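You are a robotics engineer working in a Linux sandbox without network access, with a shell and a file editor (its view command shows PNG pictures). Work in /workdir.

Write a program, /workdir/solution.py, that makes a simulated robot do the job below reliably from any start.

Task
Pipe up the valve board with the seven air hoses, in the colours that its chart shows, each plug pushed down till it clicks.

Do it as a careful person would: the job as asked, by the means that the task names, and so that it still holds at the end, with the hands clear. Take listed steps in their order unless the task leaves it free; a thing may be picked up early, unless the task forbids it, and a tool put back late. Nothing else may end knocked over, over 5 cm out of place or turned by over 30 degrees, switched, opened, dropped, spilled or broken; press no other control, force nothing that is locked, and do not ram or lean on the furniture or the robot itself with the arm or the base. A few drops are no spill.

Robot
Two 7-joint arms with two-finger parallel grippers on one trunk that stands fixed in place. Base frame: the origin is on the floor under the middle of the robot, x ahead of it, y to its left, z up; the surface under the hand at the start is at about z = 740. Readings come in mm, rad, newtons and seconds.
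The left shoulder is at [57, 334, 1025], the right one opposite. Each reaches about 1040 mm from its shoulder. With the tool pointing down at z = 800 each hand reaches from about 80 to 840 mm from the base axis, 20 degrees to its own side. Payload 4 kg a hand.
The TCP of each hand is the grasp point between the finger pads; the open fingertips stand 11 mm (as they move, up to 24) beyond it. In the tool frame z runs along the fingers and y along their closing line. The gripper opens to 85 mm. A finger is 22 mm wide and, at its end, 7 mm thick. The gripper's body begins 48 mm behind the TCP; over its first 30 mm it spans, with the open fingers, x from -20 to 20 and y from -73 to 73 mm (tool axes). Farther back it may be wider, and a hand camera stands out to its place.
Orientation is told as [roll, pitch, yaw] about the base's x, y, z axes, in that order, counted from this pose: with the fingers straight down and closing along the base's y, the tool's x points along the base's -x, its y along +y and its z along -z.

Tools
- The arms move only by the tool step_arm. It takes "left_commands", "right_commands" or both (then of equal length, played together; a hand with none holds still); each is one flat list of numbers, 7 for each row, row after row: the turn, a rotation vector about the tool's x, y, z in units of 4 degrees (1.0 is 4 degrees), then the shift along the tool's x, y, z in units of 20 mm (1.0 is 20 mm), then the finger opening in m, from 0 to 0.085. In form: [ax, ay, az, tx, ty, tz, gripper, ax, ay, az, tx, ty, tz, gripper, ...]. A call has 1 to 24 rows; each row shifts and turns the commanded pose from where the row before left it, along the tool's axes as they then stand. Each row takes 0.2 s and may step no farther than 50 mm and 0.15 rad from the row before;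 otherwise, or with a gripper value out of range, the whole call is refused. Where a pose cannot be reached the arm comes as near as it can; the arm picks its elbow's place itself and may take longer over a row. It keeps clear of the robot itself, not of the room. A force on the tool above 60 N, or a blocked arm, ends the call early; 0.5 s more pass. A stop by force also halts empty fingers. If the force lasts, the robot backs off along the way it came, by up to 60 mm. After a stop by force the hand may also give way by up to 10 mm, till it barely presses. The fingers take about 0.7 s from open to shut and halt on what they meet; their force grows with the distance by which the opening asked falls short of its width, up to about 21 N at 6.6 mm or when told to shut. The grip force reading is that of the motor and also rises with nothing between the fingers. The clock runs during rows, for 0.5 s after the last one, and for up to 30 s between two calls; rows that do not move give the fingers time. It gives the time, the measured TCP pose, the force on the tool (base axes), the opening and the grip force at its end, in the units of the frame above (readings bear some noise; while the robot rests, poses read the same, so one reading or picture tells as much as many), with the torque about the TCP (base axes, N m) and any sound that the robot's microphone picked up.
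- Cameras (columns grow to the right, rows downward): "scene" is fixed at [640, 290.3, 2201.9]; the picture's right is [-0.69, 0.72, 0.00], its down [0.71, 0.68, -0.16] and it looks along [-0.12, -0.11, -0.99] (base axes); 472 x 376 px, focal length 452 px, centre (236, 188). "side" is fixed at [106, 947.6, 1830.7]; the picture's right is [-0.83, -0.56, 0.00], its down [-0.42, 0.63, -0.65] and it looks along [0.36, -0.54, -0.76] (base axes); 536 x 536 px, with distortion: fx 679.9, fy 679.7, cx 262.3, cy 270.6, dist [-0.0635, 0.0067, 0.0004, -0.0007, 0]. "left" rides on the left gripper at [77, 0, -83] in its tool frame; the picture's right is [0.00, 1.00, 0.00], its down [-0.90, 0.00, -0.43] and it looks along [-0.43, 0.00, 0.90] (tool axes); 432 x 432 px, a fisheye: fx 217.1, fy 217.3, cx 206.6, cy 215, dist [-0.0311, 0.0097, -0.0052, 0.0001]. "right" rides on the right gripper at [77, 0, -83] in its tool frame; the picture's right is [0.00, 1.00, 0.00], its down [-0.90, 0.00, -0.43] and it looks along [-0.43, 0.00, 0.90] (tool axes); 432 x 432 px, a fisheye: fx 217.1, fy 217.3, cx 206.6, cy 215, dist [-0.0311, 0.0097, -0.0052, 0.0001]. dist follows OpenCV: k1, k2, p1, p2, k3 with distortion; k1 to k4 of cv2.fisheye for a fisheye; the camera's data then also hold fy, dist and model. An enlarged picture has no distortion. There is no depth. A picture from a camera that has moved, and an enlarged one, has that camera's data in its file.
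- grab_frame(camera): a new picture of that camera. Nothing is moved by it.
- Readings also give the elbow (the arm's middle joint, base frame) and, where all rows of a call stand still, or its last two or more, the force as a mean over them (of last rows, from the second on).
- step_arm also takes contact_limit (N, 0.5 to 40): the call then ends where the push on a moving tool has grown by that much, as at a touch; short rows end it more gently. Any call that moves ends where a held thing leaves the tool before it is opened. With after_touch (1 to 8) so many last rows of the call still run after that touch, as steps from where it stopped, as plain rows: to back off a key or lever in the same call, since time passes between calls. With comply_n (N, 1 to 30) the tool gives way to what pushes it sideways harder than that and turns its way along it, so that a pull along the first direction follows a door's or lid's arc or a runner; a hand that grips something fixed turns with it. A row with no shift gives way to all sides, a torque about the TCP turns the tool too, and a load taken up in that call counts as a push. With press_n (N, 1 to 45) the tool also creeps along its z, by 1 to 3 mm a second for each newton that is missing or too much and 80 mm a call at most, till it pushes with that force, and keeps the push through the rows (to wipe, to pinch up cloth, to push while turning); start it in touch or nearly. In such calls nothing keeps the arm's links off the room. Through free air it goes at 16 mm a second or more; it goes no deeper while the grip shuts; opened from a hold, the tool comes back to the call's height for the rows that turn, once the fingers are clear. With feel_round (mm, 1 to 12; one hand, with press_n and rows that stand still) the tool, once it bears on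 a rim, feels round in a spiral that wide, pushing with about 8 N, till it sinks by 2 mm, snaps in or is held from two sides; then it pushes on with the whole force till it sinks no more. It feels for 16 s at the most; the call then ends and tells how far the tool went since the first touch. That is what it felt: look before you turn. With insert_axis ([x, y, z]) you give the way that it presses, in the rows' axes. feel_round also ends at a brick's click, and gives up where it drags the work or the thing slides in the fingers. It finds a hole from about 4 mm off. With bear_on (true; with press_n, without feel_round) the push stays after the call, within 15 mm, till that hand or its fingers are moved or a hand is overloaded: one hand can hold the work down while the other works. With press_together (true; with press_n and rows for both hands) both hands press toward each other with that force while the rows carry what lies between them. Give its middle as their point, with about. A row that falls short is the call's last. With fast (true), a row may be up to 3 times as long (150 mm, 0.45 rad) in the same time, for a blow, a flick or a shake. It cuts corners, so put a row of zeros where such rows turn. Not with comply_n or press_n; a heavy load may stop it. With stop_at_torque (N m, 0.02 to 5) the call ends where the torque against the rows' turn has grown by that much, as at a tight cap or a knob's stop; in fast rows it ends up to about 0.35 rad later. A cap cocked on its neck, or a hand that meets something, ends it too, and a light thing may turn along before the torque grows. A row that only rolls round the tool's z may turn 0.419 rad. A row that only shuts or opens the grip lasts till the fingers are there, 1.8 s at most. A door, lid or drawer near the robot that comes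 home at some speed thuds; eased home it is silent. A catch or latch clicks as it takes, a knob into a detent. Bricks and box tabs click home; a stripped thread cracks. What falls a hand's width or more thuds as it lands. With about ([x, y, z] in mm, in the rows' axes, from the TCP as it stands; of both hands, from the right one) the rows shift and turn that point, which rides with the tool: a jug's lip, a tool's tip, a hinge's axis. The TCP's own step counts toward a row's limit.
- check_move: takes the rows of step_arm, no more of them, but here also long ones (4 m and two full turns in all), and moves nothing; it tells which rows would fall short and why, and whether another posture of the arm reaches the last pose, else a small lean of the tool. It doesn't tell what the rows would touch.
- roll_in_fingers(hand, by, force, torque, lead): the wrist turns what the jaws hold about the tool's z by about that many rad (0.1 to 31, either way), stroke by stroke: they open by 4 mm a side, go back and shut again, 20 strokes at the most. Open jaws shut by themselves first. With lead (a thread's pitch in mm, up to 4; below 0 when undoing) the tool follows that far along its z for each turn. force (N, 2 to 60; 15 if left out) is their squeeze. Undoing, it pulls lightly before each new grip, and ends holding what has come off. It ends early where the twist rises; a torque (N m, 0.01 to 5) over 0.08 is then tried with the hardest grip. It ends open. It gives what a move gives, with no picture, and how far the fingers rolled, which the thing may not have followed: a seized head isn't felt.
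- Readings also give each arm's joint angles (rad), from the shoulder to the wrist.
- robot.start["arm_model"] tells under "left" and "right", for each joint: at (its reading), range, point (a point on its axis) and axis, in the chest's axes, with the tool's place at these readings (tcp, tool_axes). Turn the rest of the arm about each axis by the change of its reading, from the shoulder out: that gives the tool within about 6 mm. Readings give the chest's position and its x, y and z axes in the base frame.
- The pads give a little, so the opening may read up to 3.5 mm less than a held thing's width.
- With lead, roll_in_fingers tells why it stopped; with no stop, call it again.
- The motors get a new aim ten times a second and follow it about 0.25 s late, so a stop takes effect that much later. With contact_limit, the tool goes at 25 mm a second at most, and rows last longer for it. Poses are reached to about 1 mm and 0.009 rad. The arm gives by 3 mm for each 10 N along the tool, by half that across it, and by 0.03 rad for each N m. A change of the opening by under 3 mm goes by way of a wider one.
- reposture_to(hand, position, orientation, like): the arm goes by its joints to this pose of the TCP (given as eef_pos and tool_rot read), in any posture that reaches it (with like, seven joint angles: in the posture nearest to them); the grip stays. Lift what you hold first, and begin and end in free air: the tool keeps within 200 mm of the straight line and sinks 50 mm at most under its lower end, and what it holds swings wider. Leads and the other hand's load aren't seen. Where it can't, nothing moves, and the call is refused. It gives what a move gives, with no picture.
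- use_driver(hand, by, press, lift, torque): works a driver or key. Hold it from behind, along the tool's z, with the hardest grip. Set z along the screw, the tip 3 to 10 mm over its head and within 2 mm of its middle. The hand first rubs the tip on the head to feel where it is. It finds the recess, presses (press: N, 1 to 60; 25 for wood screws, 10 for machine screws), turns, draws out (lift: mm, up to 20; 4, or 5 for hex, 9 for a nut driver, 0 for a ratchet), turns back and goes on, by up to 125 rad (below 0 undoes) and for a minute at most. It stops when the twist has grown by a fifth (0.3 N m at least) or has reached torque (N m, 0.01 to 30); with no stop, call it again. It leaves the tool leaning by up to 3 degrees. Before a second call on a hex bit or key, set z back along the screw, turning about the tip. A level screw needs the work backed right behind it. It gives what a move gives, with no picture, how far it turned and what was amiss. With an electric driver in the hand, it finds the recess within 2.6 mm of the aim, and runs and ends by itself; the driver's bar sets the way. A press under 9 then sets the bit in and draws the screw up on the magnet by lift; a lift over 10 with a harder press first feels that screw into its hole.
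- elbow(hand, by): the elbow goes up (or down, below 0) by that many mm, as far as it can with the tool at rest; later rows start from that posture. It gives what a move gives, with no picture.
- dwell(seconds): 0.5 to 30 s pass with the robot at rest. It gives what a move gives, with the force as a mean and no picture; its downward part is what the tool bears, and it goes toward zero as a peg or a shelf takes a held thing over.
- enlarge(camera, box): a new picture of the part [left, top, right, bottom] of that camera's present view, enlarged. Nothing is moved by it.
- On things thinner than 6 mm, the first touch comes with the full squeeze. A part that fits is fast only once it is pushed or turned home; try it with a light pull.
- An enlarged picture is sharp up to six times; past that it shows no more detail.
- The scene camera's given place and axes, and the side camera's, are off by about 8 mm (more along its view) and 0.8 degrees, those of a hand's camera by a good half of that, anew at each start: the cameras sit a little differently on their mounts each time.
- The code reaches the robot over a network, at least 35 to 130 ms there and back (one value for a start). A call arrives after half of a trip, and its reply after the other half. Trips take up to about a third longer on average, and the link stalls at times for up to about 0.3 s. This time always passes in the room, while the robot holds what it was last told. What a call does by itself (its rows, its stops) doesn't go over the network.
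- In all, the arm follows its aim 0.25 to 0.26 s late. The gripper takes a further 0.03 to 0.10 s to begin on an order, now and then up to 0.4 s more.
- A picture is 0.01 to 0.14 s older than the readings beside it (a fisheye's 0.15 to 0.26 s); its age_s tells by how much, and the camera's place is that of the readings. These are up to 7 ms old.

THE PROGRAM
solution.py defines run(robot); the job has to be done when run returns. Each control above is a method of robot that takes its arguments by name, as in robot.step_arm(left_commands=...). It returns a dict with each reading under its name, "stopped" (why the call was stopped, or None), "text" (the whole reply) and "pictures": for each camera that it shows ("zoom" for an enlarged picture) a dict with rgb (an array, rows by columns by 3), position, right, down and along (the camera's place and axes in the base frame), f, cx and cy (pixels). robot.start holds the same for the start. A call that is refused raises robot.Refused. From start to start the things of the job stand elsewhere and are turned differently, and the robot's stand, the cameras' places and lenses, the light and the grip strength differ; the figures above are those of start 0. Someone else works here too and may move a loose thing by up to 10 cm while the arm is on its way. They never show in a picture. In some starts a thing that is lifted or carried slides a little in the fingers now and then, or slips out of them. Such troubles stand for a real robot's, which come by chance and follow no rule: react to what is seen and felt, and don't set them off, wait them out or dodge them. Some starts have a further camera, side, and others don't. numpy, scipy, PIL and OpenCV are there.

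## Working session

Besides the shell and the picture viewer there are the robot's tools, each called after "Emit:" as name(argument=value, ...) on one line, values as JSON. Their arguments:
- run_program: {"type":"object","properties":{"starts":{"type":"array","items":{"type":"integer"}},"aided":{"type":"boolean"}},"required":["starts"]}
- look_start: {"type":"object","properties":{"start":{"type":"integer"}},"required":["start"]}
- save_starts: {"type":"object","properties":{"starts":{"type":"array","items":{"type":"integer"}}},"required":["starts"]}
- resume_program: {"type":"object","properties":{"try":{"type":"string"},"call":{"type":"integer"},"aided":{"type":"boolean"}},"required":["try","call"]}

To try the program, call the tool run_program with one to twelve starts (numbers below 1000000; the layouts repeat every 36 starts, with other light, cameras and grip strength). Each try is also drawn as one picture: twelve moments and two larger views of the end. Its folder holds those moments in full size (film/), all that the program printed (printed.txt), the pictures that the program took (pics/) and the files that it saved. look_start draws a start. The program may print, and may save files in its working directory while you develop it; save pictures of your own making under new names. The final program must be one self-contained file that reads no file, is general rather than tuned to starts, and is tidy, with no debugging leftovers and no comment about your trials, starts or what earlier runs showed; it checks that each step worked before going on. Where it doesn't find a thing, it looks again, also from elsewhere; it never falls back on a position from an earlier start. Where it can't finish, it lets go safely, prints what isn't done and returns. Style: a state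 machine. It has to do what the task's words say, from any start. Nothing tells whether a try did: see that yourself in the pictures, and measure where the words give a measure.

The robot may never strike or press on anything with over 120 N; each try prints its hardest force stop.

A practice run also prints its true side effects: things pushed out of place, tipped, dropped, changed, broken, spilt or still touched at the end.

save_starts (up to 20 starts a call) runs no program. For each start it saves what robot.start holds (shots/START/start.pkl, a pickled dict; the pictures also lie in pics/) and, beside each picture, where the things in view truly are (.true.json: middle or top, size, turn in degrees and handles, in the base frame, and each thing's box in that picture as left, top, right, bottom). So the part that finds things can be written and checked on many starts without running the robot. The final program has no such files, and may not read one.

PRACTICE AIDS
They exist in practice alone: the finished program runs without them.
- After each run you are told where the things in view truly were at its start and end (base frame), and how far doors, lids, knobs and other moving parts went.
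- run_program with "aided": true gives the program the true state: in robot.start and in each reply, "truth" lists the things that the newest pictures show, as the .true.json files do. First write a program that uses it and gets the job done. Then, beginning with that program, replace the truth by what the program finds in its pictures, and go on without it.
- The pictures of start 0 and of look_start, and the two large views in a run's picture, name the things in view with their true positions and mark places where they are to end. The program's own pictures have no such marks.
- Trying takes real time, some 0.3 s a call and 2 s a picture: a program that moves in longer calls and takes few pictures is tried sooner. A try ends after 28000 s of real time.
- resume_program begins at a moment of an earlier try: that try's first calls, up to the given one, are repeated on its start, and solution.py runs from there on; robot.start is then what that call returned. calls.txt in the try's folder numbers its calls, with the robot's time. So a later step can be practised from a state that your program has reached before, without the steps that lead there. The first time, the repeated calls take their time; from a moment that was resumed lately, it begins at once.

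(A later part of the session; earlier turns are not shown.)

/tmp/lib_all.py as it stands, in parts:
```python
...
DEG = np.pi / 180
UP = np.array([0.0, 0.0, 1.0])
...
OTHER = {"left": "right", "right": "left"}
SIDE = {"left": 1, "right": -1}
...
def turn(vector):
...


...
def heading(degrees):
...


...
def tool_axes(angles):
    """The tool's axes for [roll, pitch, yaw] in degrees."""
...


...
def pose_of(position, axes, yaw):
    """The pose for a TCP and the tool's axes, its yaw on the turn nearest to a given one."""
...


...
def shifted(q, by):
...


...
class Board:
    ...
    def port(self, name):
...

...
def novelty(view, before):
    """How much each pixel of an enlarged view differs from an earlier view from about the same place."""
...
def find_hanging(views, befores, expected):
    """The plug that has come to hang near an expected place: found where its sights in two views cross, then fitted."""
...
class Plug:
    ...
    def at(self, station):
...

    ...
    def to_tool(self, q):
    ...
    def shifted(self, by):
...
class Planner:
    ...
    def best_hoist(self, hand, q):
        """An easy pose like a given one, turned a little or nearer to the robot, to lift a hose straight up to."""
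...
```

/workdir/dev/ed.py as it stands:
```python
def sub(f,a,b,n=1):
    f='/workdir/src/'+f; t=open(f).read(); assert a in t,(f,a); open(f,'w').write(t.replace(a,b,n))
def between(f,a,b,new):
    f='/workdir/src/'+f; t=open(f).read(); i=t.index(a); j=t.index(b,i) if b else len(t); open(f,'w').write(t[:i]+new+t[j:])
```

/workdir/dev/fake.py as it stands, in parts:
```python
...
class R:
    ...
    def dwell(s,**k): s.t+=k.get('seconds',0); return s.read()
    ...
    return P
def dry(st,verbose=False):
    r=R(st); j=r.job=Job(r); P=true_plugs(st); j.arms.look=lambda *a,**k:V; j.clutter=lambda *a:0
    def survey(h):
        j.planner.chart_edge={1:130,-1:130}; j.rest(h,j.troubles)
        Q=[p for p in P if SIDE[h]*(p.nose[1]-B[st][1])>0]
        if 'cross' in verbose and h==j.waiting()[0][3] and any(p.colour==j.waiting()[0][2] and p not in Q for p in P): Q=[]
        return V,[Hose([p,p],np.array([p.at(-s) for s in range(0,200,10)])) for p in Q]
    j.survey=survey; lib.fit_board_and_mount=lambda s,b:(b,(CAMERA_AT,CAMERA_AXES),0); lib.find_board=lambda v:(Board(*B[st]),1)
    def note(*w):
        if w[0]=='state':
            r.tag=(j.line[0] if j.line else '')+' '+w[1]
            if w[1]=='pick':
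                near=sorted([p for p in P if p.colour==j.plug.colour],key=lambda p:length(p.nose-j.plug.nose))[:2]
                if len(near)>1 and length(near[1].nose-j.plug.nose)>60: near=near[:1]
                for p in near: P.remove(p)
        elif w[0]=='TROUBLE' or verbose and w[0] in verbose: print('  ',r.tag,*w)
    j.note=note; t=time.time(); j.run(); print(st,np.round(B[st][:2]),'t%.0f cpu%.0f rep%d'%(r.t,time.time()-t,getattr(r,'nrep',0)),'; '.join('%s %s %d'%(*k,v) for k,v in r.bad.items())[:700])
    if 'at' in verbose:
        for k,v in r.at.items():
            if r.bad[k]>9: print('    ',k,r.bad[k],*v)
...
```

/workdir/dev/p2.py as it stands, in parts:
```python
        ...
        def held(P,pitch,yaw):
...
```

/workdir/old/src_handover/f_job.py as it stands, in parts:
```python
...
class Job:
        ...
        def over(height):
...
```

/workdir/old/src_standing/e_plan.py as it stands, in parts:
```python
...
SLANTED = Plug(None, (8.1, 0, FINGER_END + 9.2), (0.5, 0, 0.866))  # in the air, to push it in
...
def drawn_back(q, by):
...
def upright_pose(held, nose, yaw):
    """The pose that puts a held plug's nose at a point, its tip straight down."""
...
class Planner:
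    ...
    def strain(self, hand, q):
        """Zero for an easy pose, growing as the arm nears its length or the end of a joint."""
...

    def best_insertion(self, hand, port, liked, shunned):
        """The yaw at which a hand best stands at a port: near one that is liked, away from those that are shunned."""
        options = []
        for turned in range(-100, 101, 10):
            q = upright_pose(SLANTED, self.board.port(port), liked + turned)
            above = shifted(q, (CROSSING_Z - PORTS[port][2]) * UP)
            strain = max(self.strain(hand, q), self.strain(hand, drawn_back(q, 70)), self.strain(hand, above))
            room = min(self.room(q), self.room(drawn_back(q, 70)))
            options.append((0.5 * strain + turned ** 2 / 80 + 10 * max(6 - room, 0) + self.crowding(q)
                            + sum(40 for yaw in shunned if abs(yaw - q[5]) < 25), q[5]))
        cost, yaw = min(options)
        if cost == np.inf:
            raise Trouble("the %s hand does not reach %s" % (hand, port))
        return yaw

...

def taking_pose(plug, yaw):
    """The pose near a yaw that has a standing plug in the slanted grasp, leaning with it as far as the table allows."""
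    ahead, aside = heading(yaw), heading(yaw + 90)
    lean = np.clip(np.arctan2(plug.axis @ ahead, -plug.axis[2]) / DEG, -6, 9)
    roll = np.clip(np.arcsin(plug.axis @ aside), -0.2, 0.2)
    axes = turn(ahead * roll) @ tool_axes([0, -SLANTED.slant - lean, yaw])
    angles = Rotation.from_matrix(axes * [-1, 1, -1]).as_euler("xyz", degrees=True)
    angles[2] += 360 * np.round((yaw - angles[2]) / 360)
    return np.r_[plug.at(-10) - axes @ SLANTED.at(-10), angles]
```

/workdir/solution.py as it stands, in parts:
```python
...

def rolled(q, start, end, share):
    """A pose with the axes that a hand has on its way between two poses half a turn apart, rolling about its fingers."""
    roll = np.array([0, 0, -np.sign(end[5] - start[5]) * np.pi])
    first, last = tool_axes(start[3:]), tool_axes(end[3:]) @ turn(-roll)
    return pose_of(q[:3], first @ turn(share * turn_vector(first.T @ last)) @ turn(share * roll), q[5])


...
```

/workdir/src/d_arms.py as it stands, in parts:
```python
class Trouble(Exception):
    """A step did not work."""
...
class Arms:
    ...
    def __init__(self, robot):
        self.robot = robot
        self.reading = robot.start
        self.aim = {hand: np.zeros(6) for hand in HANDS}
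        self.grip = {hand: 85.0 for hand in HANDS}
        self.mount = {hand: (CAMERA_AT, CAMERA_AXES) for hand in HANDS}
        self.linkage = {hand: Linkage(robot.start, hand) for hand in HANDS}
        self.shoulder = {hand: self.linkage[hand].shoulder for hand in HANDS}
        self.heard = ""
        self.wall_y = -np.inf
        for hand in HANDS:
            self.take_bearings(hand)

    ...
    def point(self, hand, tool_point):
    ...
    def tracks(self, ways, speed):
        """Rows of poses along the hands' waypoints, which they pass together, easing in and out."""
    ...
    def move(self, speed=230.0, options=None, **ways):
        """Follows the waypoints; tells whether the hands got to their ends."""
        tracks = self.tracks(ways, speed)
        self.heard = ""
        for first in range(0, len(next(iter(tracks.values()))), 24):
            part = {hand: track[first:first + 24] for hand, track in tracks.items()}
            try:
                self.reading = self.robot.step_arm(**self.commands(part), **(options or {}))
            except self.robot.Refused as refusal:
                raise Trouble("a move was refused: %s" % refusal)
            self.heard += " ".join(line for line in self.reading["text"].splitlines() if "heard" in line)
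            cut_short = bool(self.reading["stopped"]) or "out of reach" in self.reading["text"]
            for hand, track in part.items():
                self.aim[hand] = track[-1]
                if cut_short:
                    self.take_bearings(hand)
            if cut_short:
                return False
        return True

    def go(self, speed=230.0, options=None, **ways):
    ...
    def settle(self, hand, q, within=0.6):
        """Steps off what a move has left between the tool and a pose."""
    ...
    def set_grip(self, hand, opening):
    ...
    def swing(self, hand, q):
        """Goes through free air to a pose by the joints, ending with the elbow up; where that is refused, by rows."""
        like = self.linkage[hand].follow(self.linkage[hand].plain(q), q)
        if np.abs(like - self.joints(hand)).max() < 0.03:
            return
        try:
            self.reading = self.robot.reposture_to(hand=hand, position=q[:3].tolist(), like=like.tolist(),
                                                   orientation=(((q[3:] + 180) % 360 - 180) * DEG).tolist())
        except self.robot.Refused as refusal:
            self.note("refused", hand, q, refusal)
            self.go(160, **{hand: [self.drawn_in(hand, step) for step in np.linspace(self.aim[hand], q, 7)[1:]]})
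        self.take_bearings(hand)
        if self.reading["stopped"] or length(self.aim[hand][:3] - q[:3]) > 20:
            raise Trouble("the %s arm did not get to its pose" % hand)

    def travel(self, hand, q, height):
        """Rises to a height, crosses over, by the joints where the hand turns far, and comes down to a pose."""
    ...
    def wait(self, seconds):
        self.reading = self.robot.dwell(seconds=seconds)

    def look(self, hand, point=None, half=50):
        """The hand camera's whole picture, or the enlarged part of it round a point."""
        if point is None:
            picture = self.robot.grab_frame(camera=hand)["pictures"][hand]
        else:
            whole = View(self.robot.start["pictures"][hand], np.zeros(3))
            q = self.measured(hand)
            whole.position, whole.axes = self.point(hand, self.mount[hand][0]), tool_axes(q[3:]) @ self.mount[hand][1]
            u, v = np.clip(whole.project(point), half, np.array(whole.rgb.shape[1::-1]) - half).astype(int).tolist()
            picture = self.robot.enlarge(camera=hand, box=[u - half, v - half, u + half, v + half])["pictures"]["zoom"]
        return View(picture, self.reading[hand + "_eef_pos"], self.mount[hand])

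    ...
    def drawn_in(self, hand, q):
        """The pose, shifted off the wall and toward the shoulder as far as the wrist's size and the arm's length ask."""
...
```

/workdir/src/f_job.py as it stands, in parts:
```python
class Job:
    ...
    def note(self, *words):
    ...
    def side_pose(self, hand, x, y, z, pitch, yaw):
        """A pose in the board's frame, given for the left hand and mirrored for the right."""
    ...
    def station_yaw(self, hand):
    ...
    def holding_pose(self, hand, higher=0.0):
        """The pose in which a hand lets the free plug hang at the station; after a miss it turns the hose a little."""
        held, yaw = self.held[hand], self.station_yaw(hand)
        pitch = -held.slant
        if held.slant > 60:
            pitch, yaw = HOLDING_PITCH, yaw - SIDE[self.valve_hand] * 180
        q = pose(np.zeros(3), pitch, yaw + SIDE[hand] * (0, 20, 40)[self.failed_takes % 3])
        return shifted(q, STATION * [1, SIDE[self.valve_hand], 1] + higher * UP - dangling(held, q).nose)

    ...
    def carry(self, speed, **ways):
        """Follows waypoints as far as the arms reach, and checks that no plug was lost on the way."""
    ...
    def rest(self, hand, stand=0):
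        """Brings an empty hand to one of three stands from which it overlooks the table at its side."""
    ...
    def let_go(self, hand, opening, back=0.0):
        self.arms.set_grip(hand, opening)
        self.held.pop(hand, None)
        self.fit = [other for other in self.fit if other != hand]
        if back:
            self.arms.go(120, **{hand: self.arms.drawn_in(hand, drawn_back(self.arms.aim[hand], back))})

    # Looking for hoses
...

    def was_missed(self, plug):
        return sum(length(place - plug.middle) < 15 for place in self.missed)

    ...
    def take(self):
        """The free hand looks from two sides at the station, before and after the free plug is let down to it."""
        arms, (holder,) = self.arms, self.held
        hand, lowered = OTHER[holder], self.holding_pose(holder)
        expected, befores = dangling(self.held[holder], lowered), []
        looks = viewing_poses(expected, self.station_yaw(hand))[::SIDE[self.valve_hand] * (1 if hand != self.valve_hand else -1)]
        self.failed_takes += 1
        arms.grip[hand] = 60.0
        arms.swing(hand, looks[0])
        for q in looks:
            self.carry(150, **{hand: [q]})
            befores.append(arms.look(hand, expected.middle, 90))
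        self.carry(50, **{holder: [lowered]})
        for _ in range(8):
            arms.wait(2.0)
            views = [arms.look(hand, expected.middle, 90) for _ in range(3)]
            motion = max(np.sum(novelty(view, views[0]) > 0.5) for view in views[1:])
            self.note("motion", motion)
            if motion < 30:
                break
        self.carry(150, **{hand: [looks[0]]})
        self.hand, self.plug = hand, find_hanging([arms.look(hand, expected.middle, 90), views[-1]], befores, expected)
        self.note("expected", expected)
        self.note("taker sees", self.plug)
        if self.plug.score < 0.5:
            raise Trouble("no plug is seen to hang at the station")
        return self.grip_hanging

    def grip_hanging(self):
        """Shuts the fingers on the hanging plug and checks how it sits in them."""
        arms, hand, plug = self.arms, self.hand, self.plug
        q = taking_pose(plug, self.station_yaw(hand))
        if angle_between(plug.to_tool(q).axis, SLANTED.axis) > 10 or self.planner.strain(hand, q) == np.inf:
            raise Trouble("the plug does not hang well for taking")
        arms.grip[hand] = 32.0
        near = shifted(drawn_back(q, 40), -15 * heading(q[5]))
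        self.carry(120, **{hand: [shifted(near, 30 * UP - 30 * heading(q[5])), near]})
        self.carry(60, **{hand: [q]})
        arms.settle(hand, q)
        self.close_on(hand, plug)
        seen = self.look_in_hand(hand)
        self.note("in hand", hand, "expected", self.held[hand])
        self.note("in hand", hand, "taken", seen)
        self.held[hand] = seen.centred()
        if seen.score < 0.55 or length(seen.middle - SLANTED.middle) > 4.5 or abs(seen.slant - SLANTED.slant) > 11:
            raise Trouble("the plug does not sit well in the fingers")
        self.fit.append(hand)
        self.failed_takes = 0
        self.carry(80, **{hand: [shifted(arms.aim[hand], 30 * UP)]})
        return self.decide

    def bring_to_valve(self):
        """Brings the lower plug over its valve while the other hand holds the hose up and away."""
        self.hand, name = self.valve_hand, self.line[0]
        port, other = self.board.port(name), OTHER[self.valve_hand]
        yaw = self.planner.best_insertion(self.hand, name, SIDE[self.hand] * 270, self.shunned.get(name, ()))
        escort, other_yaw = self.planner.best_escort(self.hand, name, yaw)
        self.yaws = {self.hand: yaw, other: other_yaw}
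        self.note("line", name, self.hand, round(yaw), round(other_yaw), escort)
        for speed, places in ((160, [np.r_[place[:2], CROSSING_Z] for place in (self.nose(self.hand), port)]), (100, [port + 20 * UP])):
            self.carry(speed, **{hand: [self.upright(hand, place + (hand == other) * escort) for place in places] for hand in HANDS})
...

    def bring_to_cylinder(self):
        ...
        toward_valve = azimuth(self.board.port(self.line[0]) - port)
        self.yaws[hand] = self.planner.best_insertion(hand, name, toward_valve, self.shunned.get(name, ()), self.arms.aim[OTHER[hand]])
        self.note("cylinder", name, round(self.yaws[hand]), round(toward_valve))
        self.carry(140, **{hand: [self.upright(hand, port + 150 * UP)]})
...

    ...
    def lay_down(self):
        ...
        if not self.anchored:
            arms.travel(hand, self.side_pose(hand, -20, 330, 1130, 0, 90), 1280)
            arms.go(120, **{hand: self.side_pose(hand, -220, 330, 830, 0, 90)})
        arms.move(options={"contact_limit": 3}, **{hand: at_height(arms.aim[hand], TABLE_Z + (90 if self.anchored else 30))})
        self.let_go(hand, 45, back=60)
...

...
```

```bash
cd /workdir; cat > /tmp/e.py <<'E'
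from ed import *
# steady looks
sub('d_arms.py','''        self.heard = ""
        self.wall_y''','''        self.heard = ""
        self.steady = True
        self.wall_y''')
sub('d_arms.py','''        tracks = self.tracks(ways, speed)
        self.heard = ""
''','''        tracks = self.tracks(ways, speed)
        self.heard, self.steady = "", False
''')
sub('d_arms.py','''            return
        try:
            self.reading = self.robot.reposture_to''','''            return
        self.steady = False
        try:
            self.reading = self.robot.reposture_to''')
sub('d_arms.py','''        self.reading = self.robot.dwell(seconds=seconds)
''','''        self.reading, self.steady = self.robot.dwell(seconds=seconds), True
''')
sub('d_arms.py','''round a point."""
        if point is None:''','''round a point, once the arms are at rest."""
        if not self.steady:
            self.wait(0.5)
        if point is None:''')
# taking
between('e_plan.py','def taking_pose','def rolled','''def taking_pose(plug, yaw, slant):
    """The pose near a yaw that has a hanging plug between the fingertips at a slant, leaning with it."""
    lean = np.clip(np.arctan2(plug.axis @ heading(yaw), -plug.axis[2]) / DEG, -25, 25)
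    roll = np.clip(np.arcsin(plug.axis @ heading(yaw + 90)), -0.35, 0.35)
    axes = turn(heading(yaw) * roll) @ tool_axes([0, -slant - lean, yaw])
    return pose_of(plug.at(-10) - axes @ SLANTED.at(-10), axes, yaw)


def way_in(q):
    """The poses by which the open fingers come to a hanging plug."""
    near = shifted(drawn_back(q, 40), -15 * heading(q[5]))
    return [shifted(near, 30 * UP - 30 * heading(q[5])), near, q]


''')
sub('e_plan.py','def best_insertion(self, hand, port,','def best_insertion(self, hand, held, port,')
sub('e_plan.py','q = upright_pose(SLANTED, self.board.port(port), liked + turned)','q = upright_pose(held, self.board.port(port), liked + turned)')
sub('f_job.py','best_insertion(self.hand, name, SIDE','best_insertion(self.hand, self.held[self.hand], name, SIDE')
sub('f_job.py','''        self.yaws[hand] = self.planner.best_insertion(hand, name, toward_valve, self.shunned.get(name, ()), self.arms.aim[OTHER[hand]])
''','''        self.yaws[hand] = self.planner.best_insertion(hand, self.held[hand], name, toward_valve, self.shunned.get(name, ()),
                                                      self.arms.aim[OTHER[hand]])
''')
sub('f_job.py','''            self.arms.go(120, **{hand: self.arms.drawn_in(hand, drawn_back(self.arms.aim[hand], back))})
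''','''            self.arms.move(120, **{hand: self.arms.drawn_in(hand, drawn_back(self.arms.aim[hand], back))})
''')
sub('f_job.py','''    def was_missed(self''','''    def comes_to_rest(self, hand, plug):
        """Watches a hanging plug for a while; tells whether it has stopped swinging."""
        last = self.arms.look(hand, plug.middle, 90)
        for _ in range(6):
            self.arms.wait(1.2)
            views = [self.arms.look(hand, plug.middle, 90) for _ in range(2)]
            motion, last = max(np.sum(novelty(view, last) > 0.2) for view in views), views[-1]
            self.note("motion", motion)
            if motion < 200:
                return True
        return False

    def calm(self, hand, plug):
        """Stills a swinging plug between the nearly shut fingers, and comes back."""
        back, way = self.arms.aim[hand], way_in(taking_pose(plug, self.station_yaw(hand), SLANTED.slant))
        self.arms.grip[hand] = 85.0
        self.carry(100, **{hand: way})
        self.arms.set_grip(hand, 20)
        self.arms.wait(2.0)
        self.arms.grip[hand] = 60.0
        self.carry(70, **{hand: way[::-1] + [back]})

    def was_missed(self''')
between('f_job.py','''        for _ in range(8):
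            arms.wait(2.0)''','''        self.note("expected", expected)''','''        if not self.comes_to_rest(hand, expected):
            self.calm(hand, expected)
            self.comes_to_rest(hand, expected)
        second = arms.look(hand, expected.middle, 90)
        self.carry(150, **{hand: [looks[0]]})
        self.hand, self.plug = hand, find_hanging([arms.look(hand, expected.middle, 90), second], befores, expected)
''')
sub('f_job.py','''        if self.plug.score < 0.5:
            raise Trouble("no plug is seen to hang''','''        if self.plug.score < 0.45:
            raise Trouble("no plug is seen to hang''')
between('f_job.py','''        """Shuts the fingers on the hanging''','''        arms.settle(hand, q)''','''        """Shuts the fingers on the hanging plug and checks how it sits; after a miss the hand leans farther off the hose."""
        arms, hand, plug = self.arms, self.hand, self.plug
        q = taking_pose(plug, self.station_yaw(hand), SLANTED.slant + (2 if self.failed_takes < 2 else 7))
        if abs(plug.to_tool(q).axis[1]) > 0.15 or self.planner.strain(hand, q) == np.inf:
            raise Trouble("the plug does not hang well for taking")
        arms.grip[hand] = 32.0
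        self.carry(120, **{hand: way_in(q)[:-1]})
        self.carry(60, **{hand: [q]})
''')
sub('f_job.py','abs(seen.slant - SLANTED.slant) > 11:','not 19 < seen.slant < 43:')
between('f_job.py','''            arms.travel(hand, self.side_pose(hand, -20, 330, 1130''','''        arms.move(options={"contact_limit": 3}, **{hand: at_height''','''            over = self.side_pose(hand, -170, 340, 1150, 0, 180)
            arms.swing(hand, self.planner.best_hoist(hand, np.r_[over[:2], arms.aim[hand][2:]]))
            arms.swing(hand, over)
            arms.go(120, **{hand: self.side_pose(hand, -50, 340, 830, 0, 180)})
''')
E
./py /tmp/e.py; cat dev/all.sh; sed -i 's/^def dry(st,verbose=False):/def dry(st,verbose=False):\n    if "fail" in verbose:\n        cnt=[0]\n        def fh(v,b,e):\n            cnt[0]+=1; p=same(0,e); p.score=0.0 if (cnt[0]-1)%11 in (0,1,2,3,5,6,7,8) else 1.0; return p\n        lib.find_hanging=fh\n    if "calm" in verbose: lib.novelty=lambda a,b:np.ones(999)/' dev/fake.py; sed -i "s/                for p in near: P.remove(p)/                for p in near: P.remove(p)\n                j.near=near\n            if w[1]=='lay_down': P.extend(j.near)/; s/elif w\[0\]=='TROUBLE' or/elif w[0]=='TROUBLE' and 'to hang' not in str(w[1]) or/" dev/fake.py; cd dev; python3 fake.py 0,2,25 fail | grep -v "^Trouble in take"; python3 fake.py 0,2 calm
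```

```text
cd /workdir/dev; (python3 fake.py $(seq -s, 0 17) $@ > /tmp/f1 & python3 fake.py $(seq -s, 18 35) $@ > /tmp/f2; wait); cat /tmp/f1 /tmp/f2 | grep -v "^All" | grep -v "rep[0-9]* $" | cut -c1-260
All seven hoses are plugged in.
0 [696. 112.] t2118 cpu12 rep215 2A hang rj6 4; 2A take rj6 4; 2B hang lj6 4; 2B take lj6 4; 1B hang rj6 4; 1B take rj6 4; 1B bring_to_valve elbowwall 1; 1A hang rj6 4; 1A take rj6 4; 3A hang lj6 4; 3A take lj6 4; P hang rj6 4; P take rj6 4; P bring_to_valve elbowwall 1; 3B hang lj6 4; 3B take lj6 4
All seven hoses are plugged in.
2 [700.  64.] t2121 cpu11 rep215 2A hang rj6 4; 2A take rj6 4; 2B hang lj6 4; 2B take lj6 3; 1B hang rj6 4; 1B take rj6 4; 1A hang rj6 4; 1A take rj6 4; 3A hang lj6 4; 3A take lj6 3; P hang rj6 4; P take rj6 4; 3B hang lj6 4; 3B take lj6 3
All seven hoses are plugged in.
25 [604. -92.] t2127 cpu11 rep215 2A hang rj6 4; 2A take rj6 3; 2B hang lj6 4; 2B take lj6 4; 1B hang rj6 4; 1B take rj6 3; 1A hang rj6 4; 1A take rj6 3; 3A hang lj6 4; 3A take lj6 4; P hang rj6 4; P take rj6 3; 3B hang lj6 4; 3B take lj6 4
All seven hoses are plugged in.
0 [696. 112.] t1036 cpu5 rep52 2A take hose 35; 2B take hose 35; 1B take hose 35; 1B bring_to_valve elbowwall 2; 1A take hose 35; 3A take hose 35; P take hose 35; P bring_to_valve elbowwall 1; 3B take hose 35
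All seven hoses are plugged in.
2 [700.  64.] t1036 cpu5 rep52 2A take hose 35; 2B take hose 35; 1B take hose 35; 1A take hose 35; 3A take hose 35; P take hose 35; 3B take hose 35
```

```bash
cd /workdir; sed -i 's/(0, 20, 40)\[self.failed_takes % 3\]/(0, 15, 28)[self.failed_takes % 3]/' src/f_job.py; cd dev; python3 fake.py 0,25 fail | grep -v "^Trouble in take"; bash all.sh; cd ..; ./build.sh
```

```text
All seven hoses are plugged in.
0 [696. 112.] t2101 cpu12 rep215 1B bring_to_valve elbowwall 1; P bring_to_valve elbowwall 1
All seven hoses are plugged in.
25 [604. -92.] t2110 cpu12 rep215 
0 [696. 112.] t734 cpu5 rep52 1B bring_to_valve elbowwall 1; P bring_to_valve elbowwall 1
1 [752. 112.] t749 cpu6 rep52  locate_board lj3 78
3 [656. -88.] t735 cpu5 rep52  locate_board rj3 69
8 [596. -32.] t732 cpu5 rep52  locate_board rj3 71
16 [644. -88.] t732 cpu5 rep52  locate_board rj3 77
18 [700.  68.] t739 cpu5 rep53  locate_board lj3 81;  locate_board ldev 180
21 [656. -84.] t735 cpu5 rep52  locate_board rj3 74
32 [596.   8.] t734 cpu5 rep52  locate_board lj3 80
33 [604. -44.] t734 cpu6 rep52  locate_board rj3 77
1746 solution.py
```

Emit:
run_program(starts=[1,7,18,26,28,2,0,25], aided=true)

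```text
start 1: the program ran to its end; ended at 1480 s after 1031 calls; force stops 0; side effects: none; picture: runs/032_start1/film.png
truly, at the start (base frame, mm): red air hose middle [514.0, 475.0, 743.0]; red hose plug middle [520.0, 362.0, 746.0], turned -168.0 degrees; red hose plug middle [559.0, 371.0, 746.0], turned 14.0 degrees; blue air hose middle [630.0, 452.0, 743.0]; blue hose plug middle [605.0, 341.0, 746.0], turned 177.0 degrees; blue hose plug middle [645.0, 340.0, 746.0], turned -2.0 degrees; blue air hose middle [575.0, -256.0, 743.0]; blue hose plug middle [567.0, -142.0, 746.0], turned 173.0 degrees; blue hose plug middle [607.0, -147.0, 746.0], turned -6.0 degrees; blue air hose middle [765.0, 468.0, 744.0]; blue hose plug middle [772.0, 360.0, 746.0], turned 15.0 degrees; blue hose plug middle [805.0, 358.0, 746.0], turned 12.0 degrees; white air hose middle [511.0, -273.0, 743.0]; white hose plug middle [493.0, -161.0, 746.0], turned 179.0 degrees; white hose plug middle [533.0, -161.0, 746.0], turned 178.0 degrees; white air hose middle [714.0, 506.0, 744.0]
truly, at the end (base frame, mm): red air hose middle [695.0, 222.0, 862.0]; red hose plug middle [630.0, 266.0, 808.0], turned 98.0 degrees; red hose plug middle [754.0, 265.0, 800.0], turned -164.0 degrees; blue air hose middle [715.0, 129.0, 826.0]; blue hose plug middle [654.0, 90.0, 810.0], turned 124.0 degrees; blue hose plug middle [754.0, 210.0, 800.0], turned -176.0 degrees; blue air hose middle [705.0, 49.0, 843.0]; blue hose plug middle [654.0, -10.0, 810.0], turned 102.0 degrees; blue hose plug middle [754.0, 10.0, 800.0], turned -20.0 degrees; blue air hose middle [744.0, 194.0, 836.0]; blue hose plug middle [754.0, 110.0, 800.0], turned 121.0 degrees; blue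 hose plug middle [655.0, 190.0, 810.0], turned 76.0 degrees; white air hose middle [700.0, 15.0, 894.0]; white hose plug middle [754.0, -30.0, 800.0], turned 73.0 degrees; white hose plug middle [609.0, -10.0, 810.0], turned 106.0 degrees; white air hose middle [678.0, 106.0, 814.0]
Trouble in release: a hand was stopped on its way: stopped in row 2 (right hand): the force on the tool changed by as much as was asked; the commanded pose now lies on the row's line, as far along as the tool got
All seven hoses are plugged in.

start 7: the program ran to its end; ended at 1397 s after 924 calls; force stops 0; side effects: none; picture: runs/032_start7/film.png
truly, at the start (base frame, mm): red air hose middle [308.0, 390.0, 743.0]; red hose plug middle [333.0, 280.0, 746.0], turned -157.0 degrees; red hose plug middle [370.0, 295.0, 746.0], turned -157.0 degrees; blue air hose middle [505.0, 421.0, 745.0]; blue hose plug middle [450.0, 323.0, 746.0], turned -23.0 degrees; blue hose plug middle [479.0, 311.0, 746.0], turned -20.0 degrees; blue air hose middle [533.0, -282.0, 743.0]; blue hose plug middle [483.0, -180.0, 746.0], turned -164.0 degrees; blue hose plug middle [521.0, -169.0, 746.0], turned 16.0 degrees; blue air hose middle [623.0, 460.0, 743.0]; blue hose plug middle [605.0, 348.0, 746.0], turned -180.0 degrees; blue hose plug middle [645.0, 349.0, 746.0], turned 1.0 degrees; white air hose middle [348.0, -307.0, 743.0]; white hose plug middle [344.0, -193.0, 746.0], turned 171.0 degrees; white hose plug middle [384.0, -199.0, 746.0], turned 171.0 degrees; white air hose middle [526.0, 451.0, 745.0]
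truly, at the end (base frame, mm): red air hose middle [550.0, 191.0, 887.0]; red hose plug middle [480.0, 215.0, 808.0], turned 126.0 degrees; red hose plug middle [604.0, 215.0, 800.0], turned 162.0 degrees; blue air hose middle [596.0, 145.0, 843.0]; blue hose plug middle [604.0, 60.0, 800.0], turned 105.0 degrees; blue hose plug middle [505.0, 140.0, 810.0], turned 70.0 degrees; blue air hose middle [551.0, -14.0, 811.0]; blue hose plug middle [505.0, -60.0, 810.0], turned 118.0 degrees; blue hose plug middle [604.0, -40.0, 800.0], turned 12.0 degrees; blue air hose middle [603.0, 61.0, 850.0]; blue hose plug middle [604.0, 160.0, 800.0], turned 81.0 degrees; blue hose plug middle [505.0, 40.0, 810.0], turned 88.0 degrees; white air hose middle [537.0, -35.0, 818.0]; white hose plug middle [460.0, -60.0, 810.0], turned 92.0 degrees; white hose plug middle [604.0, -80.0, 800.0], turned 15.0 degrees; white air hose middle [508.0, 126.0, 875.0]
Trouble in pick: a finger has come down on something
Trouble in pick: a finger has come down on something
All seven hoses are plugged in.

start 18: the program ran to its end; ended at 1248 s after 832 calls; force stops 0; side effects: none; picture: runs/032_start18/film.png
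truly, at the start (base frame, mm): red air hose middle [417.0, 416.0, 743.0]; red hose plug middle [451.0, 308.0, 746.0], turned -152.0 degrees; red hose plug middle [486.0, 326.0, 746.0], turned -153.0 degrees; blue air hose middle [586.0, 425.0, 746.0]; blue hose plug middle [536.0, 328.0, 747.0], turned -45.0 degrees; blue hose plug middle [567.0, 316.0, 746.0], turned -8.0 degrees; blue air hose middle [652.0, -281.0, 743.0]; blue hose plug middle [579.0, -192.0, 746.0], turned -151.0 degrees; blue hose plug middle [614.0, -173.0, 746.0], turned 30.0 degrees; blue air hose middle [708.0, 432.0, 743.0]; blue hose plug middle [695.0, 319.0, 746.0], turned -177.0 degrees; blue hose plug middle [735.0, 321.0, 746.0], turned 4.0 degrees; white air hose middle [536.0, -279.0, 743.0]; white hose plug middle [489.0, -176.0, 746.0], turned -166.0 degrees; white hose plug middle [528.0, -166.0, 746.0], turned -166.0 degrees; white air hose middle [645.0, 423.0, 743.0]
truly, at the end (base frame, mm): red air hose middle [635.0, 170.0, 847.0]; red hose plug middle [580.0, 215.0, 808.0], turned 99.0 degrees; red hose plug middle [704.0, 215.0, 800.0], turned 174.0 degrees; blue air hose middle [698.0, 150.0, 843.0]; blue hose plug middle [605.0, 141.0, 810.0], turned -94.0 degrees; blue hose plug middle [704.0, 60.0, 800.0], turned -76.0 degrees; blue air hose middle [643.0, -1.0, 855.0]; blue hose plug middle [604.0, -60.0, 810.0], turned 100.0 degrees; blue hose plug middle [704.0, -40.0, 800.0], turned -9.0 degrees; blue air hose middle [702.0, 66.0, 867.0]; blue hose plug middle [704.0, 160.0, 800.0], turned 96.0 degrees; blue hose plug middle [605.0, 40.0, 810.0], turned 89.0 degrees; white air hose middle [637.0, 108.0, 842.0]; white hose plug middle [520.0, 140.0, 810.0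], turned 115.0 degrees; white hose plug middle [704.0, 20.0, 800.0], turned -6.0 degrees; white air hose middle [622.0, 49.0, 836.0]
All seven hoses are plugged in.

start 26: the program ran to its end; ended at 1180 s after 766 calls; force stops 0; side effects: ah red0 a on the floor; ah red0 b on the floor; picture: runs/032_start26/film.png
truly, at the start (base frame, mm): red air hose middle [519.0, 430.0, 745.0]; red hose plug middle [459.0, 330.0, 746.0], turned 147.0 degrees; red hose plug middle [488.0, 334.0, 748.0], turned -50.0 degrees; blue air hose middle [549.0, 449.0, 744.0]; blue hose plug middle [536.0, 343.0, 746.0], turned 6.0 degrees; blue hose plug middle [570.0, 332.0, 746.0], turned 2.0 degrees; blue air hose middle [644.0, -278.0, 743.0]; blue hose plug middle [595.0, -175.0, 746.0], turned -165.0 degrees; blue hose plug middle [633.0, -164.0, 746.0], turned 16.0 degrees; blue air hose middle [724.0, 441.0, 743.0]; blue hose plug middle [700.0, 330.0, 746.0], turned 177.0 degrees; blue hose plug middle [740.0, 328.0, 746.0], turned -2.0 degrees; white air hose middle [491.0, -327.0, 743.0]; white hose plug middle [475.0, -214.0, 746.0], turned 178.0 degrees; white hose plug middle [515.0, -216.0, 746.0], turned 178.0 degrees; white air hose middle [633.0, 465.0, 743.0]
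truly, at the end (base frame, mm): red air hose middle [344.0, 145.0, 7.0]; red hose plug middle [277.0, 271.0, 7.0], turned -172.0 degrees; red hose plug middle [483.0, 199.0, 7.0], turned 127.0 degrees; blue air hose middle [632.0, 68.0, 823.0]; blue hose plug middle [605.0, 140.0, 810.0], turned 74.0 degrees; blue hose plug middle [704.0, 60.0, 800.0], turned 177.0 degrees; blue air hose middle [644.0, -1.0, 846.0]; blue hose plug middle [605.0, -60.0, 810.0], turned 95.0 degrees; blue hose plug middle [704.0, -40.0, 800.0], turned -7.0 degrees; blue air hose middle [704.0, 62.0, 855.0]; blue hose plug middle [704.0, 160.0, 800.0], turned 90.0 degrees; blue hose plug middle [605.0, 40.0, 810.0], turned 91.0 degrees; white air hose middle [639.0, 126.0, 845.0]; white hose plug middle [704.0, 20.0, 800.0], turned 84.0 degrees; white hose plug middle [520.0, 140.0, 810.0], turned 121.0 degrees; white air hose middle [603.0, 126.0, 850.0]
Trouble in find_plug: no plug is found to take
Trouble in find_plug: no plug is found to take
Trouble in find_plug: no plug is found to take
Trouble in find_plug: no plug is found to take
Trouble in find_plug: no plug is found to take
Trouble in find_plug: no plug is found to take
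Trouble in find_plug: no plug is found to take
Trouble in find_plug: no plug is found to take
Trouble in find_plug: no plug is found to take
Trouble in find_plug: no plug is found to take
Not plugged in: P, AIR

start 28: the program ran to its end; ended at 1267 s after 861 calls; force stops 0; side effects: none; picture: runs/032_start28/film.png
truly, at the start (base frame, mm): red air hose middle [443.0, 372.0, 743.0]; red hose plug middle [389.0, 272.0, 746.0], turned 14.0 degrees; red hose plug middle [427.0, 260.0, 746.0], turned -18.0 degrees; blue air hose middle [536.0, 394.0, 746.0]; blue hose plug middle [476.0, 293.0, 747.0], turned 165.0 degrees; blue hose plug middle [528.0, 283.0, 746.0], turned 169.0 degrees; blue air hose middle [476.0, -326.0, 743.0]; blue hose plug middle [463.0, -213.0, 746.0], turned 176.0 degrees; blue hose plug middle [503.0, -215.0, 746.0], turned -3.0 degrees; blue air hose middle [641.0, 387.0, 743.0]; blue hose plug middle [659.0, 275.0, 746.0], turned -161.0 degrees; blue hose plug middle [697.0, 288.0, 746.0], turned 20.0 degrees; white air hose middle [386.0, -335.0, 743.0]; white hose plug middle [366.0, -223.0, 746.0], turned -180.0 degrees; white hose plug middle [406.0, -223.0, 746.0], turned 180.0 degrees; white air hose middle [542.0, 357.0, 743.0]
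truly, at the end (base frame, mm): red air hose middle [592.0, 119.0, 834.0]; red hose plug middle [530.0, 166.0, 808.0], turned 88.0 degrees; red hose plug middle [654.0, 165.0, 800.0], turned 163.0 degrees; blue air hose middle [590.0, -7.0, 859.0]; blue hose plug middle [654.0, 10.0, 800.0], turned 69.0 degrees; blue hose plug middle [555.0, 90.0, 810.0], turned 66.0 degrees; blue air hose middle [629.0, -65.0, 895.0]; blue hose plug middle [654.0, -90.0, 800.0], turned 93.0 degrees; blue hose plug middle [555.0, -110.0, 810.0], turned 103.0 degrees; blue air hose middle [620.0, 25.0, 826.0]; blue hose plug middle [555.0, -10.0, 810.0], turned 94.0 degrees; blue hose plug middle [654.0, 110.0, 800.0], turned 163.0 degrees; white air hose middle [587.0, -85.0, 873.0]; white hose plug middle [510.0, -110.0, 810.0], turned 83.0 degrees; white hose plug middle [654.0, -130.0, 800.0], turned 15.0 degrees; white air hose middle [601.0, -19.0, 866.0]
Trouble in pick: a finger has come down on something
Trouble in release: a hand was stopped on its way: stopped in row 3 (right hand): the force on the tool changed by as much as was asked; the commanded pose now lies on the row's line, as far along as the tool got
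All seven hoses are plugged in.

start 2: the program ran to its end; ended at 1309 s after 828 calls; force stops 0; side effects: none; picture: runs/032_start2/film.png
truly, at the start (base frame, mm): red air hose middle [480.0, 415.0, 744.0]; red hose plug middle [425.0, 314.0, 746.0], turned 160.0 degrees; red hose plug middle [466.0, 305.0, 746.0], turned 161.0 degrees; blue air hose middle [532.0, 409.0, 744.0]; blue hose plug middle [514.0, 298.0, 746.0], turned -4.0 degrees; blue hose plug middle [551.0, 298.0, 746.0], turned -2.0 degrees; blue air hose middle [602.0, -318.0, 743.0]; blue hose plug middle [585.0, -205.0, 746.0], turned 178.0 degrees; blue hose plug middle [625.0, -207.0, 746.0], turned -2.0 degrees; blue air hose middle [777.0, 453.0, 743.0]; blue hose plug middle [713.0, 359.0, 746.0], turned 155.0 degrees; blue hose plug middle [750.0, 343.0, 746.0], turned -24.0 degrees; white air hose middle [476.0, -300.0, 743.0]; white hose plug middle [461.0, -187.0, 746.0], turned 177.0 degrees; white hose plug middle [501.0, -189.0, 746.0], turned 177.0 degrees; white air hose middle [619.0, 425.0, 743.0]
truly, at the end (base frame, mm): red air hose middle [634.0, 172.0, 839.0]; red hose plug middle [579.0, 215.0, 808.0], turned 123.0 degrees; red hose plug middle [704.0, 215.0, 800.0], turned 176.0 degrees; blue air hose middle [695.0, 140.0, 831.0]; blue hose plug middle [704.0, 60.0, 800.0], turned 109.0 degrees; blue hose plug middle [605.0, 140.0, 810.0], turned 64.0 degrees; blue air hose middle [678.0, -45.0, 907.0]; blue hose plug middle [704.0, -39.0, 800.0], turned 57.0 degrees; blue hose plug middle [604.0, -60.0, 810.0], turned 106.0 degrees; blue air hose middle [704.0, 65.0, 862.0]; blue hose plug middle [704.0, 160.0, 800.0], turned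 95.0 degrees; blue hose plug middle [605.0, 40.0, 810.0], turned 88.0 degrees; white air hose middle [640.0, 125.0, 839.0]; white hose plug middle [704.0, 20.0, 800.0], turned 76.0 degrees; white hose plug middle [520.0, 140.0, 810.0], turned 118.0 degrees; white air hose middle [619.0, 54.0, 827.0]
All seven hoses are plugged in.

start 0: the program ran to its end; ended at 1177 s after 811 calls; force stops 0; side effects: none; picture: runs/032_start0/film.png
truly, at the start (base frame, mm): red air hose middle [450.0, 495.0, 743.0]; red hose plug middle [413.0, 388.0, 746.0], turned 170.0 degrees; red hose plug middle [452.0, 381.0, 746.0], turned -9.0 degrees; blue air hose middle [527.0, 491.0, 743.0]; blue hose plug middle [537.0, 378.0, 746.0], turned -165.0 degrees; blue hose plug middle [575.0, 389.0, 746.0], turned 16.0 degrees; blue air hose middle [585.0, -247.0, 743.0]; blue hose plug middle [593.0, -133.0, 746.0], turned 165.0 degrees; blue hose plug middle [632.0, -143.0, 746.0], turned -14.0 degrees; blue air hose middle [786.0, 474.0, 743.0]; blue hose plug middle [761.0, 363.0, 746.0], turned 177.0 degrees; blue hose plug middle [800.0, 361.0, 746.0], turned -2.0 degrees; white air hose middle [510.0, -247.0, 743.0]; white hose plug middle [486.0, -136.0, 746.0], turned -178.0 degrees; white hose plug middle [526.0, -134.0, 746.0], turned -178.0 degrees; white air hose middle [628.0, 518.0, 743.0]
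truly, at the end (base frame, mm): red air hose middle [636.0, 221.0, 842.0]; red hose plug middle [581.0, 266.0, 808.0], turned 114.0 degrees; red hose plug middle [704.0, 265.0, 800.0], turned -176.0 degrees; blue air hose middle [698.0, 193.0, 840.0]; blue hose plug middle [704.0, 110.0, 800.0], turned 87.0 degrees; blue hose plug middle [605.0, 191.0, 810.0], turned 88.0 degrees; blue air hose middle [656.0, 51.0, 864.0]; blue hose plug middle [604.0, -10.0, 810.0], turned 102.0 degrees; blue hose plug middle [704.0, 10.0, 800.0], turned -9.0 degrees; blue air hose middle [702.0, 112.0, 857.0]; blue hose plug middle [704.0, 210.0, 800.0], turned 89.0 degrees; blue hose plug middle [604.0, 90.0, 810.0], turned 93.0 degrees; white air hose middle [637.0, 176.0, 846.0]; white hose plug middle [704.0, 70.0, 800.0], turned 63.0 degrees; white hose plug middle [520.0, 190.0, 810.0], turned 131.0 degrees; white air hose middle [648.0, 76.0, 853.0]
All seven hoses are plugged in.

start 25: the program ran to its end; ended at 1314 s after 875 calls; force stops 0; side effects: none; picture: runs/032_start25/film.png
truly, at the start (base frame, mm): red air hose middle [410.0, 266.0, 743.0]; red hose plug middle [366.0, 163.0, 746.0], turned -14.0 degrees; red hose plug middle [404.0, 152.0, 746.0], turned -11.0 degrees; blue air hose middle [472.0, 312.0, 743.0]; blue hose plug middle [447.0, 201.0, 746.0], turned -1.0 degrees; blue hose plug middle [487.0, 200.0, 746.0], turned 177.0 degrees; blue air hose middle [487.0, -446.0, 743.0]; blue hose plug middle [501.0, -333.0, 746.0], turned 162.0 degrees; blue hose plug middle [539.0, -345.0, 746.0], turned -17.0 degrees; blue air hose middle [646.0, 294.0, 743.0]; blue hose plug middle [615.0, 185.0, 746.0], turned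 174.0 degrees; blue hose plug middle [655.0, 181.0, 746.0], turned -5.0 degrees; white air hose middle [367.0, -444.0, 743.0]; white hose plug middle [342.0, -333.0, 746.0], turned -178.0 degrees; white hose plug middle [382.0, -331.0, 746.0], turned -178.0 degrees; white air hose middle [575.0, 298.0, 743.0]
truly, at the end (base frame, mm): red air hose middle [536.0, 19.0, 842.0]; red hose plug middle [480.0, 65.0, 808.0], turned 89.0 degrees; red hose plug middle [604.0, 65.0, 800.0], turned 165.0 degrees; blue air hose middle [597.0, -9.0, 836.0]; blue hose plug middle [604.0, -90.0, 800.0], turned 96.0 degrees; blue hose plug middle [505.0, -10.0, 810.0], turned 57.0 degrees; blue air hose middle [590.0, -233.0, 862.0]; blue hose plug middle [604.0, -190.0, 800.0], turned 98.0 degrees; blue hose plug middle [504.0, -210.0, 810.0], turned 98.0 degrees; blue air hose middle [602.0, -91.0, 848.0]; blue hose plug middle [604.0, 10.0, 800.0], turned 84.0 degrees; blue hose plug middle [505.0, -110.0, 810.0], turned 78.0 degrees; white air hose middle [528.0, -204.0, 811.0]; white hose plug middle [460.0, -210.0, 810.0], turned 71.0 degrees; white hose plug middle [604.0, -230.0, 800.0], turned 15.0 degrees; white air hose middle [531.0, -98.0, 816.0]
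All seven hoses are plugged in.
```

```bash
cd /workdir; grep -n "survey\| way \|heard: [^s]\|TROUB\|spread" runs/032_start26/notes.txt | sed -E 's/ +/ /g' | cut -c1-200 | head -30
```

```text
9: 30 73.2 83 survey left {1: 112.0, -1: 60.0} [('white', 2, ''), ('blue', 2, 'OU'), ('blue', 2, ''), ('red', 2, 'OU'), ('white', 1, '')]
10: 30 73.2 83 way -40 2A <blue [570. 320.4 746.5] az-90 dip0 s0.81> left 0.0
17: 42 88.9 100 refused left [ 570.2 334.7 1412.1 0. 55. 130. ] it found no way there; nothing moved
65:132 233.4 385 survey right {1: 112.0, -1: 150.0} [('white', 2, ''), ('white', 2, ''), ('blue', 2, '')]
66:132 233.4 385 way 0 2B <white [ 474. -202.6 746.5] az90 dip-0 s1.05> right 0.0
127:265 433.4 721 survey left {1: 112.0, -1: 150.0} [('white', 2, 'UU'), ('blue', 2, ''), ('red', 2, 'OO'), ('white', 1, '')]
128:265 433.4 721 way 21 1B <white [622.5 339.9 746.5] az-90 dip0 s0.97> left 0.04
145:311 497.2 869 >> heard: thud
146:312 498.3 871 >> heard: thud, thud
178:367 579.8 1014 survey left {1: 112.0, -1: 150.0} [('blue', 2, '')]
179:367 579.8 1014 way 1 1A <blue [700.5 317.4 746.5] az-90 dip0 s0.69> left 0.0
234:481 742.4 1272 survey right {1: 112.0, -1: 150.0} [('white', 2, ''), ('blue', 2, '')]
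235:481 742.4 1272 way 0 3A <blue [ 630.6 -150.3 746.5] az100 dip-0 s0.87> right 0.0
242:494 757.9 1287 refused right [ 633.9 -166.7 1411.7 0. 55. -130. ] it found no way there; nothing moved
292:605 920.1 1506 survey left {1: 112.0, -1: 150.0} [('white', 1, '')]
293:608 923.7 1510 survey right {1: 112.0, -1: 150.0} [('white', 2, '')]
294:608 923.7 1510 way 40 3B <white [ 721. -175.8 746.5] az80 dip-0 s1.14> right 0.0
344:709 1086.6 1717 survey left {1: 112.0, -1: 150.0} [('white', 1, '')]
345:710 1086.6 1720 survey right {1: 112.0, -1: 150.0} []
346:710 1086.6 1720 TROUBLE no plug is found to take
350:713 1093.2 1725 survey left {1: 110.0, -1: 150.0} []
351:716 1098.4 1730 survey right {1: 110.0, -1: 150.0} []
352:716 1098.4 1730 TROUBLE no plug is found to take
356:720 1106.7 1736 survey left {1: 112.0, -1: 150.0} []
357:723 1111.2 1740 survey right {1: 112.0, -1: 150.0} []
358:723 1111.2 1740 TROUBLE no plug is found to take
362:727 1117.6 1746 survey left {1: 110.0, -1: 150.0} [('white', 1, '')]
363:728 1117.6 1748 survey right {1: 110.0, -1: 150.0} []
364:728 1117.6 1748 TROUBLE no plug is found to take
368:731 1124.0 1753 survey left {1: 110.0, -1: 150.0} []
```

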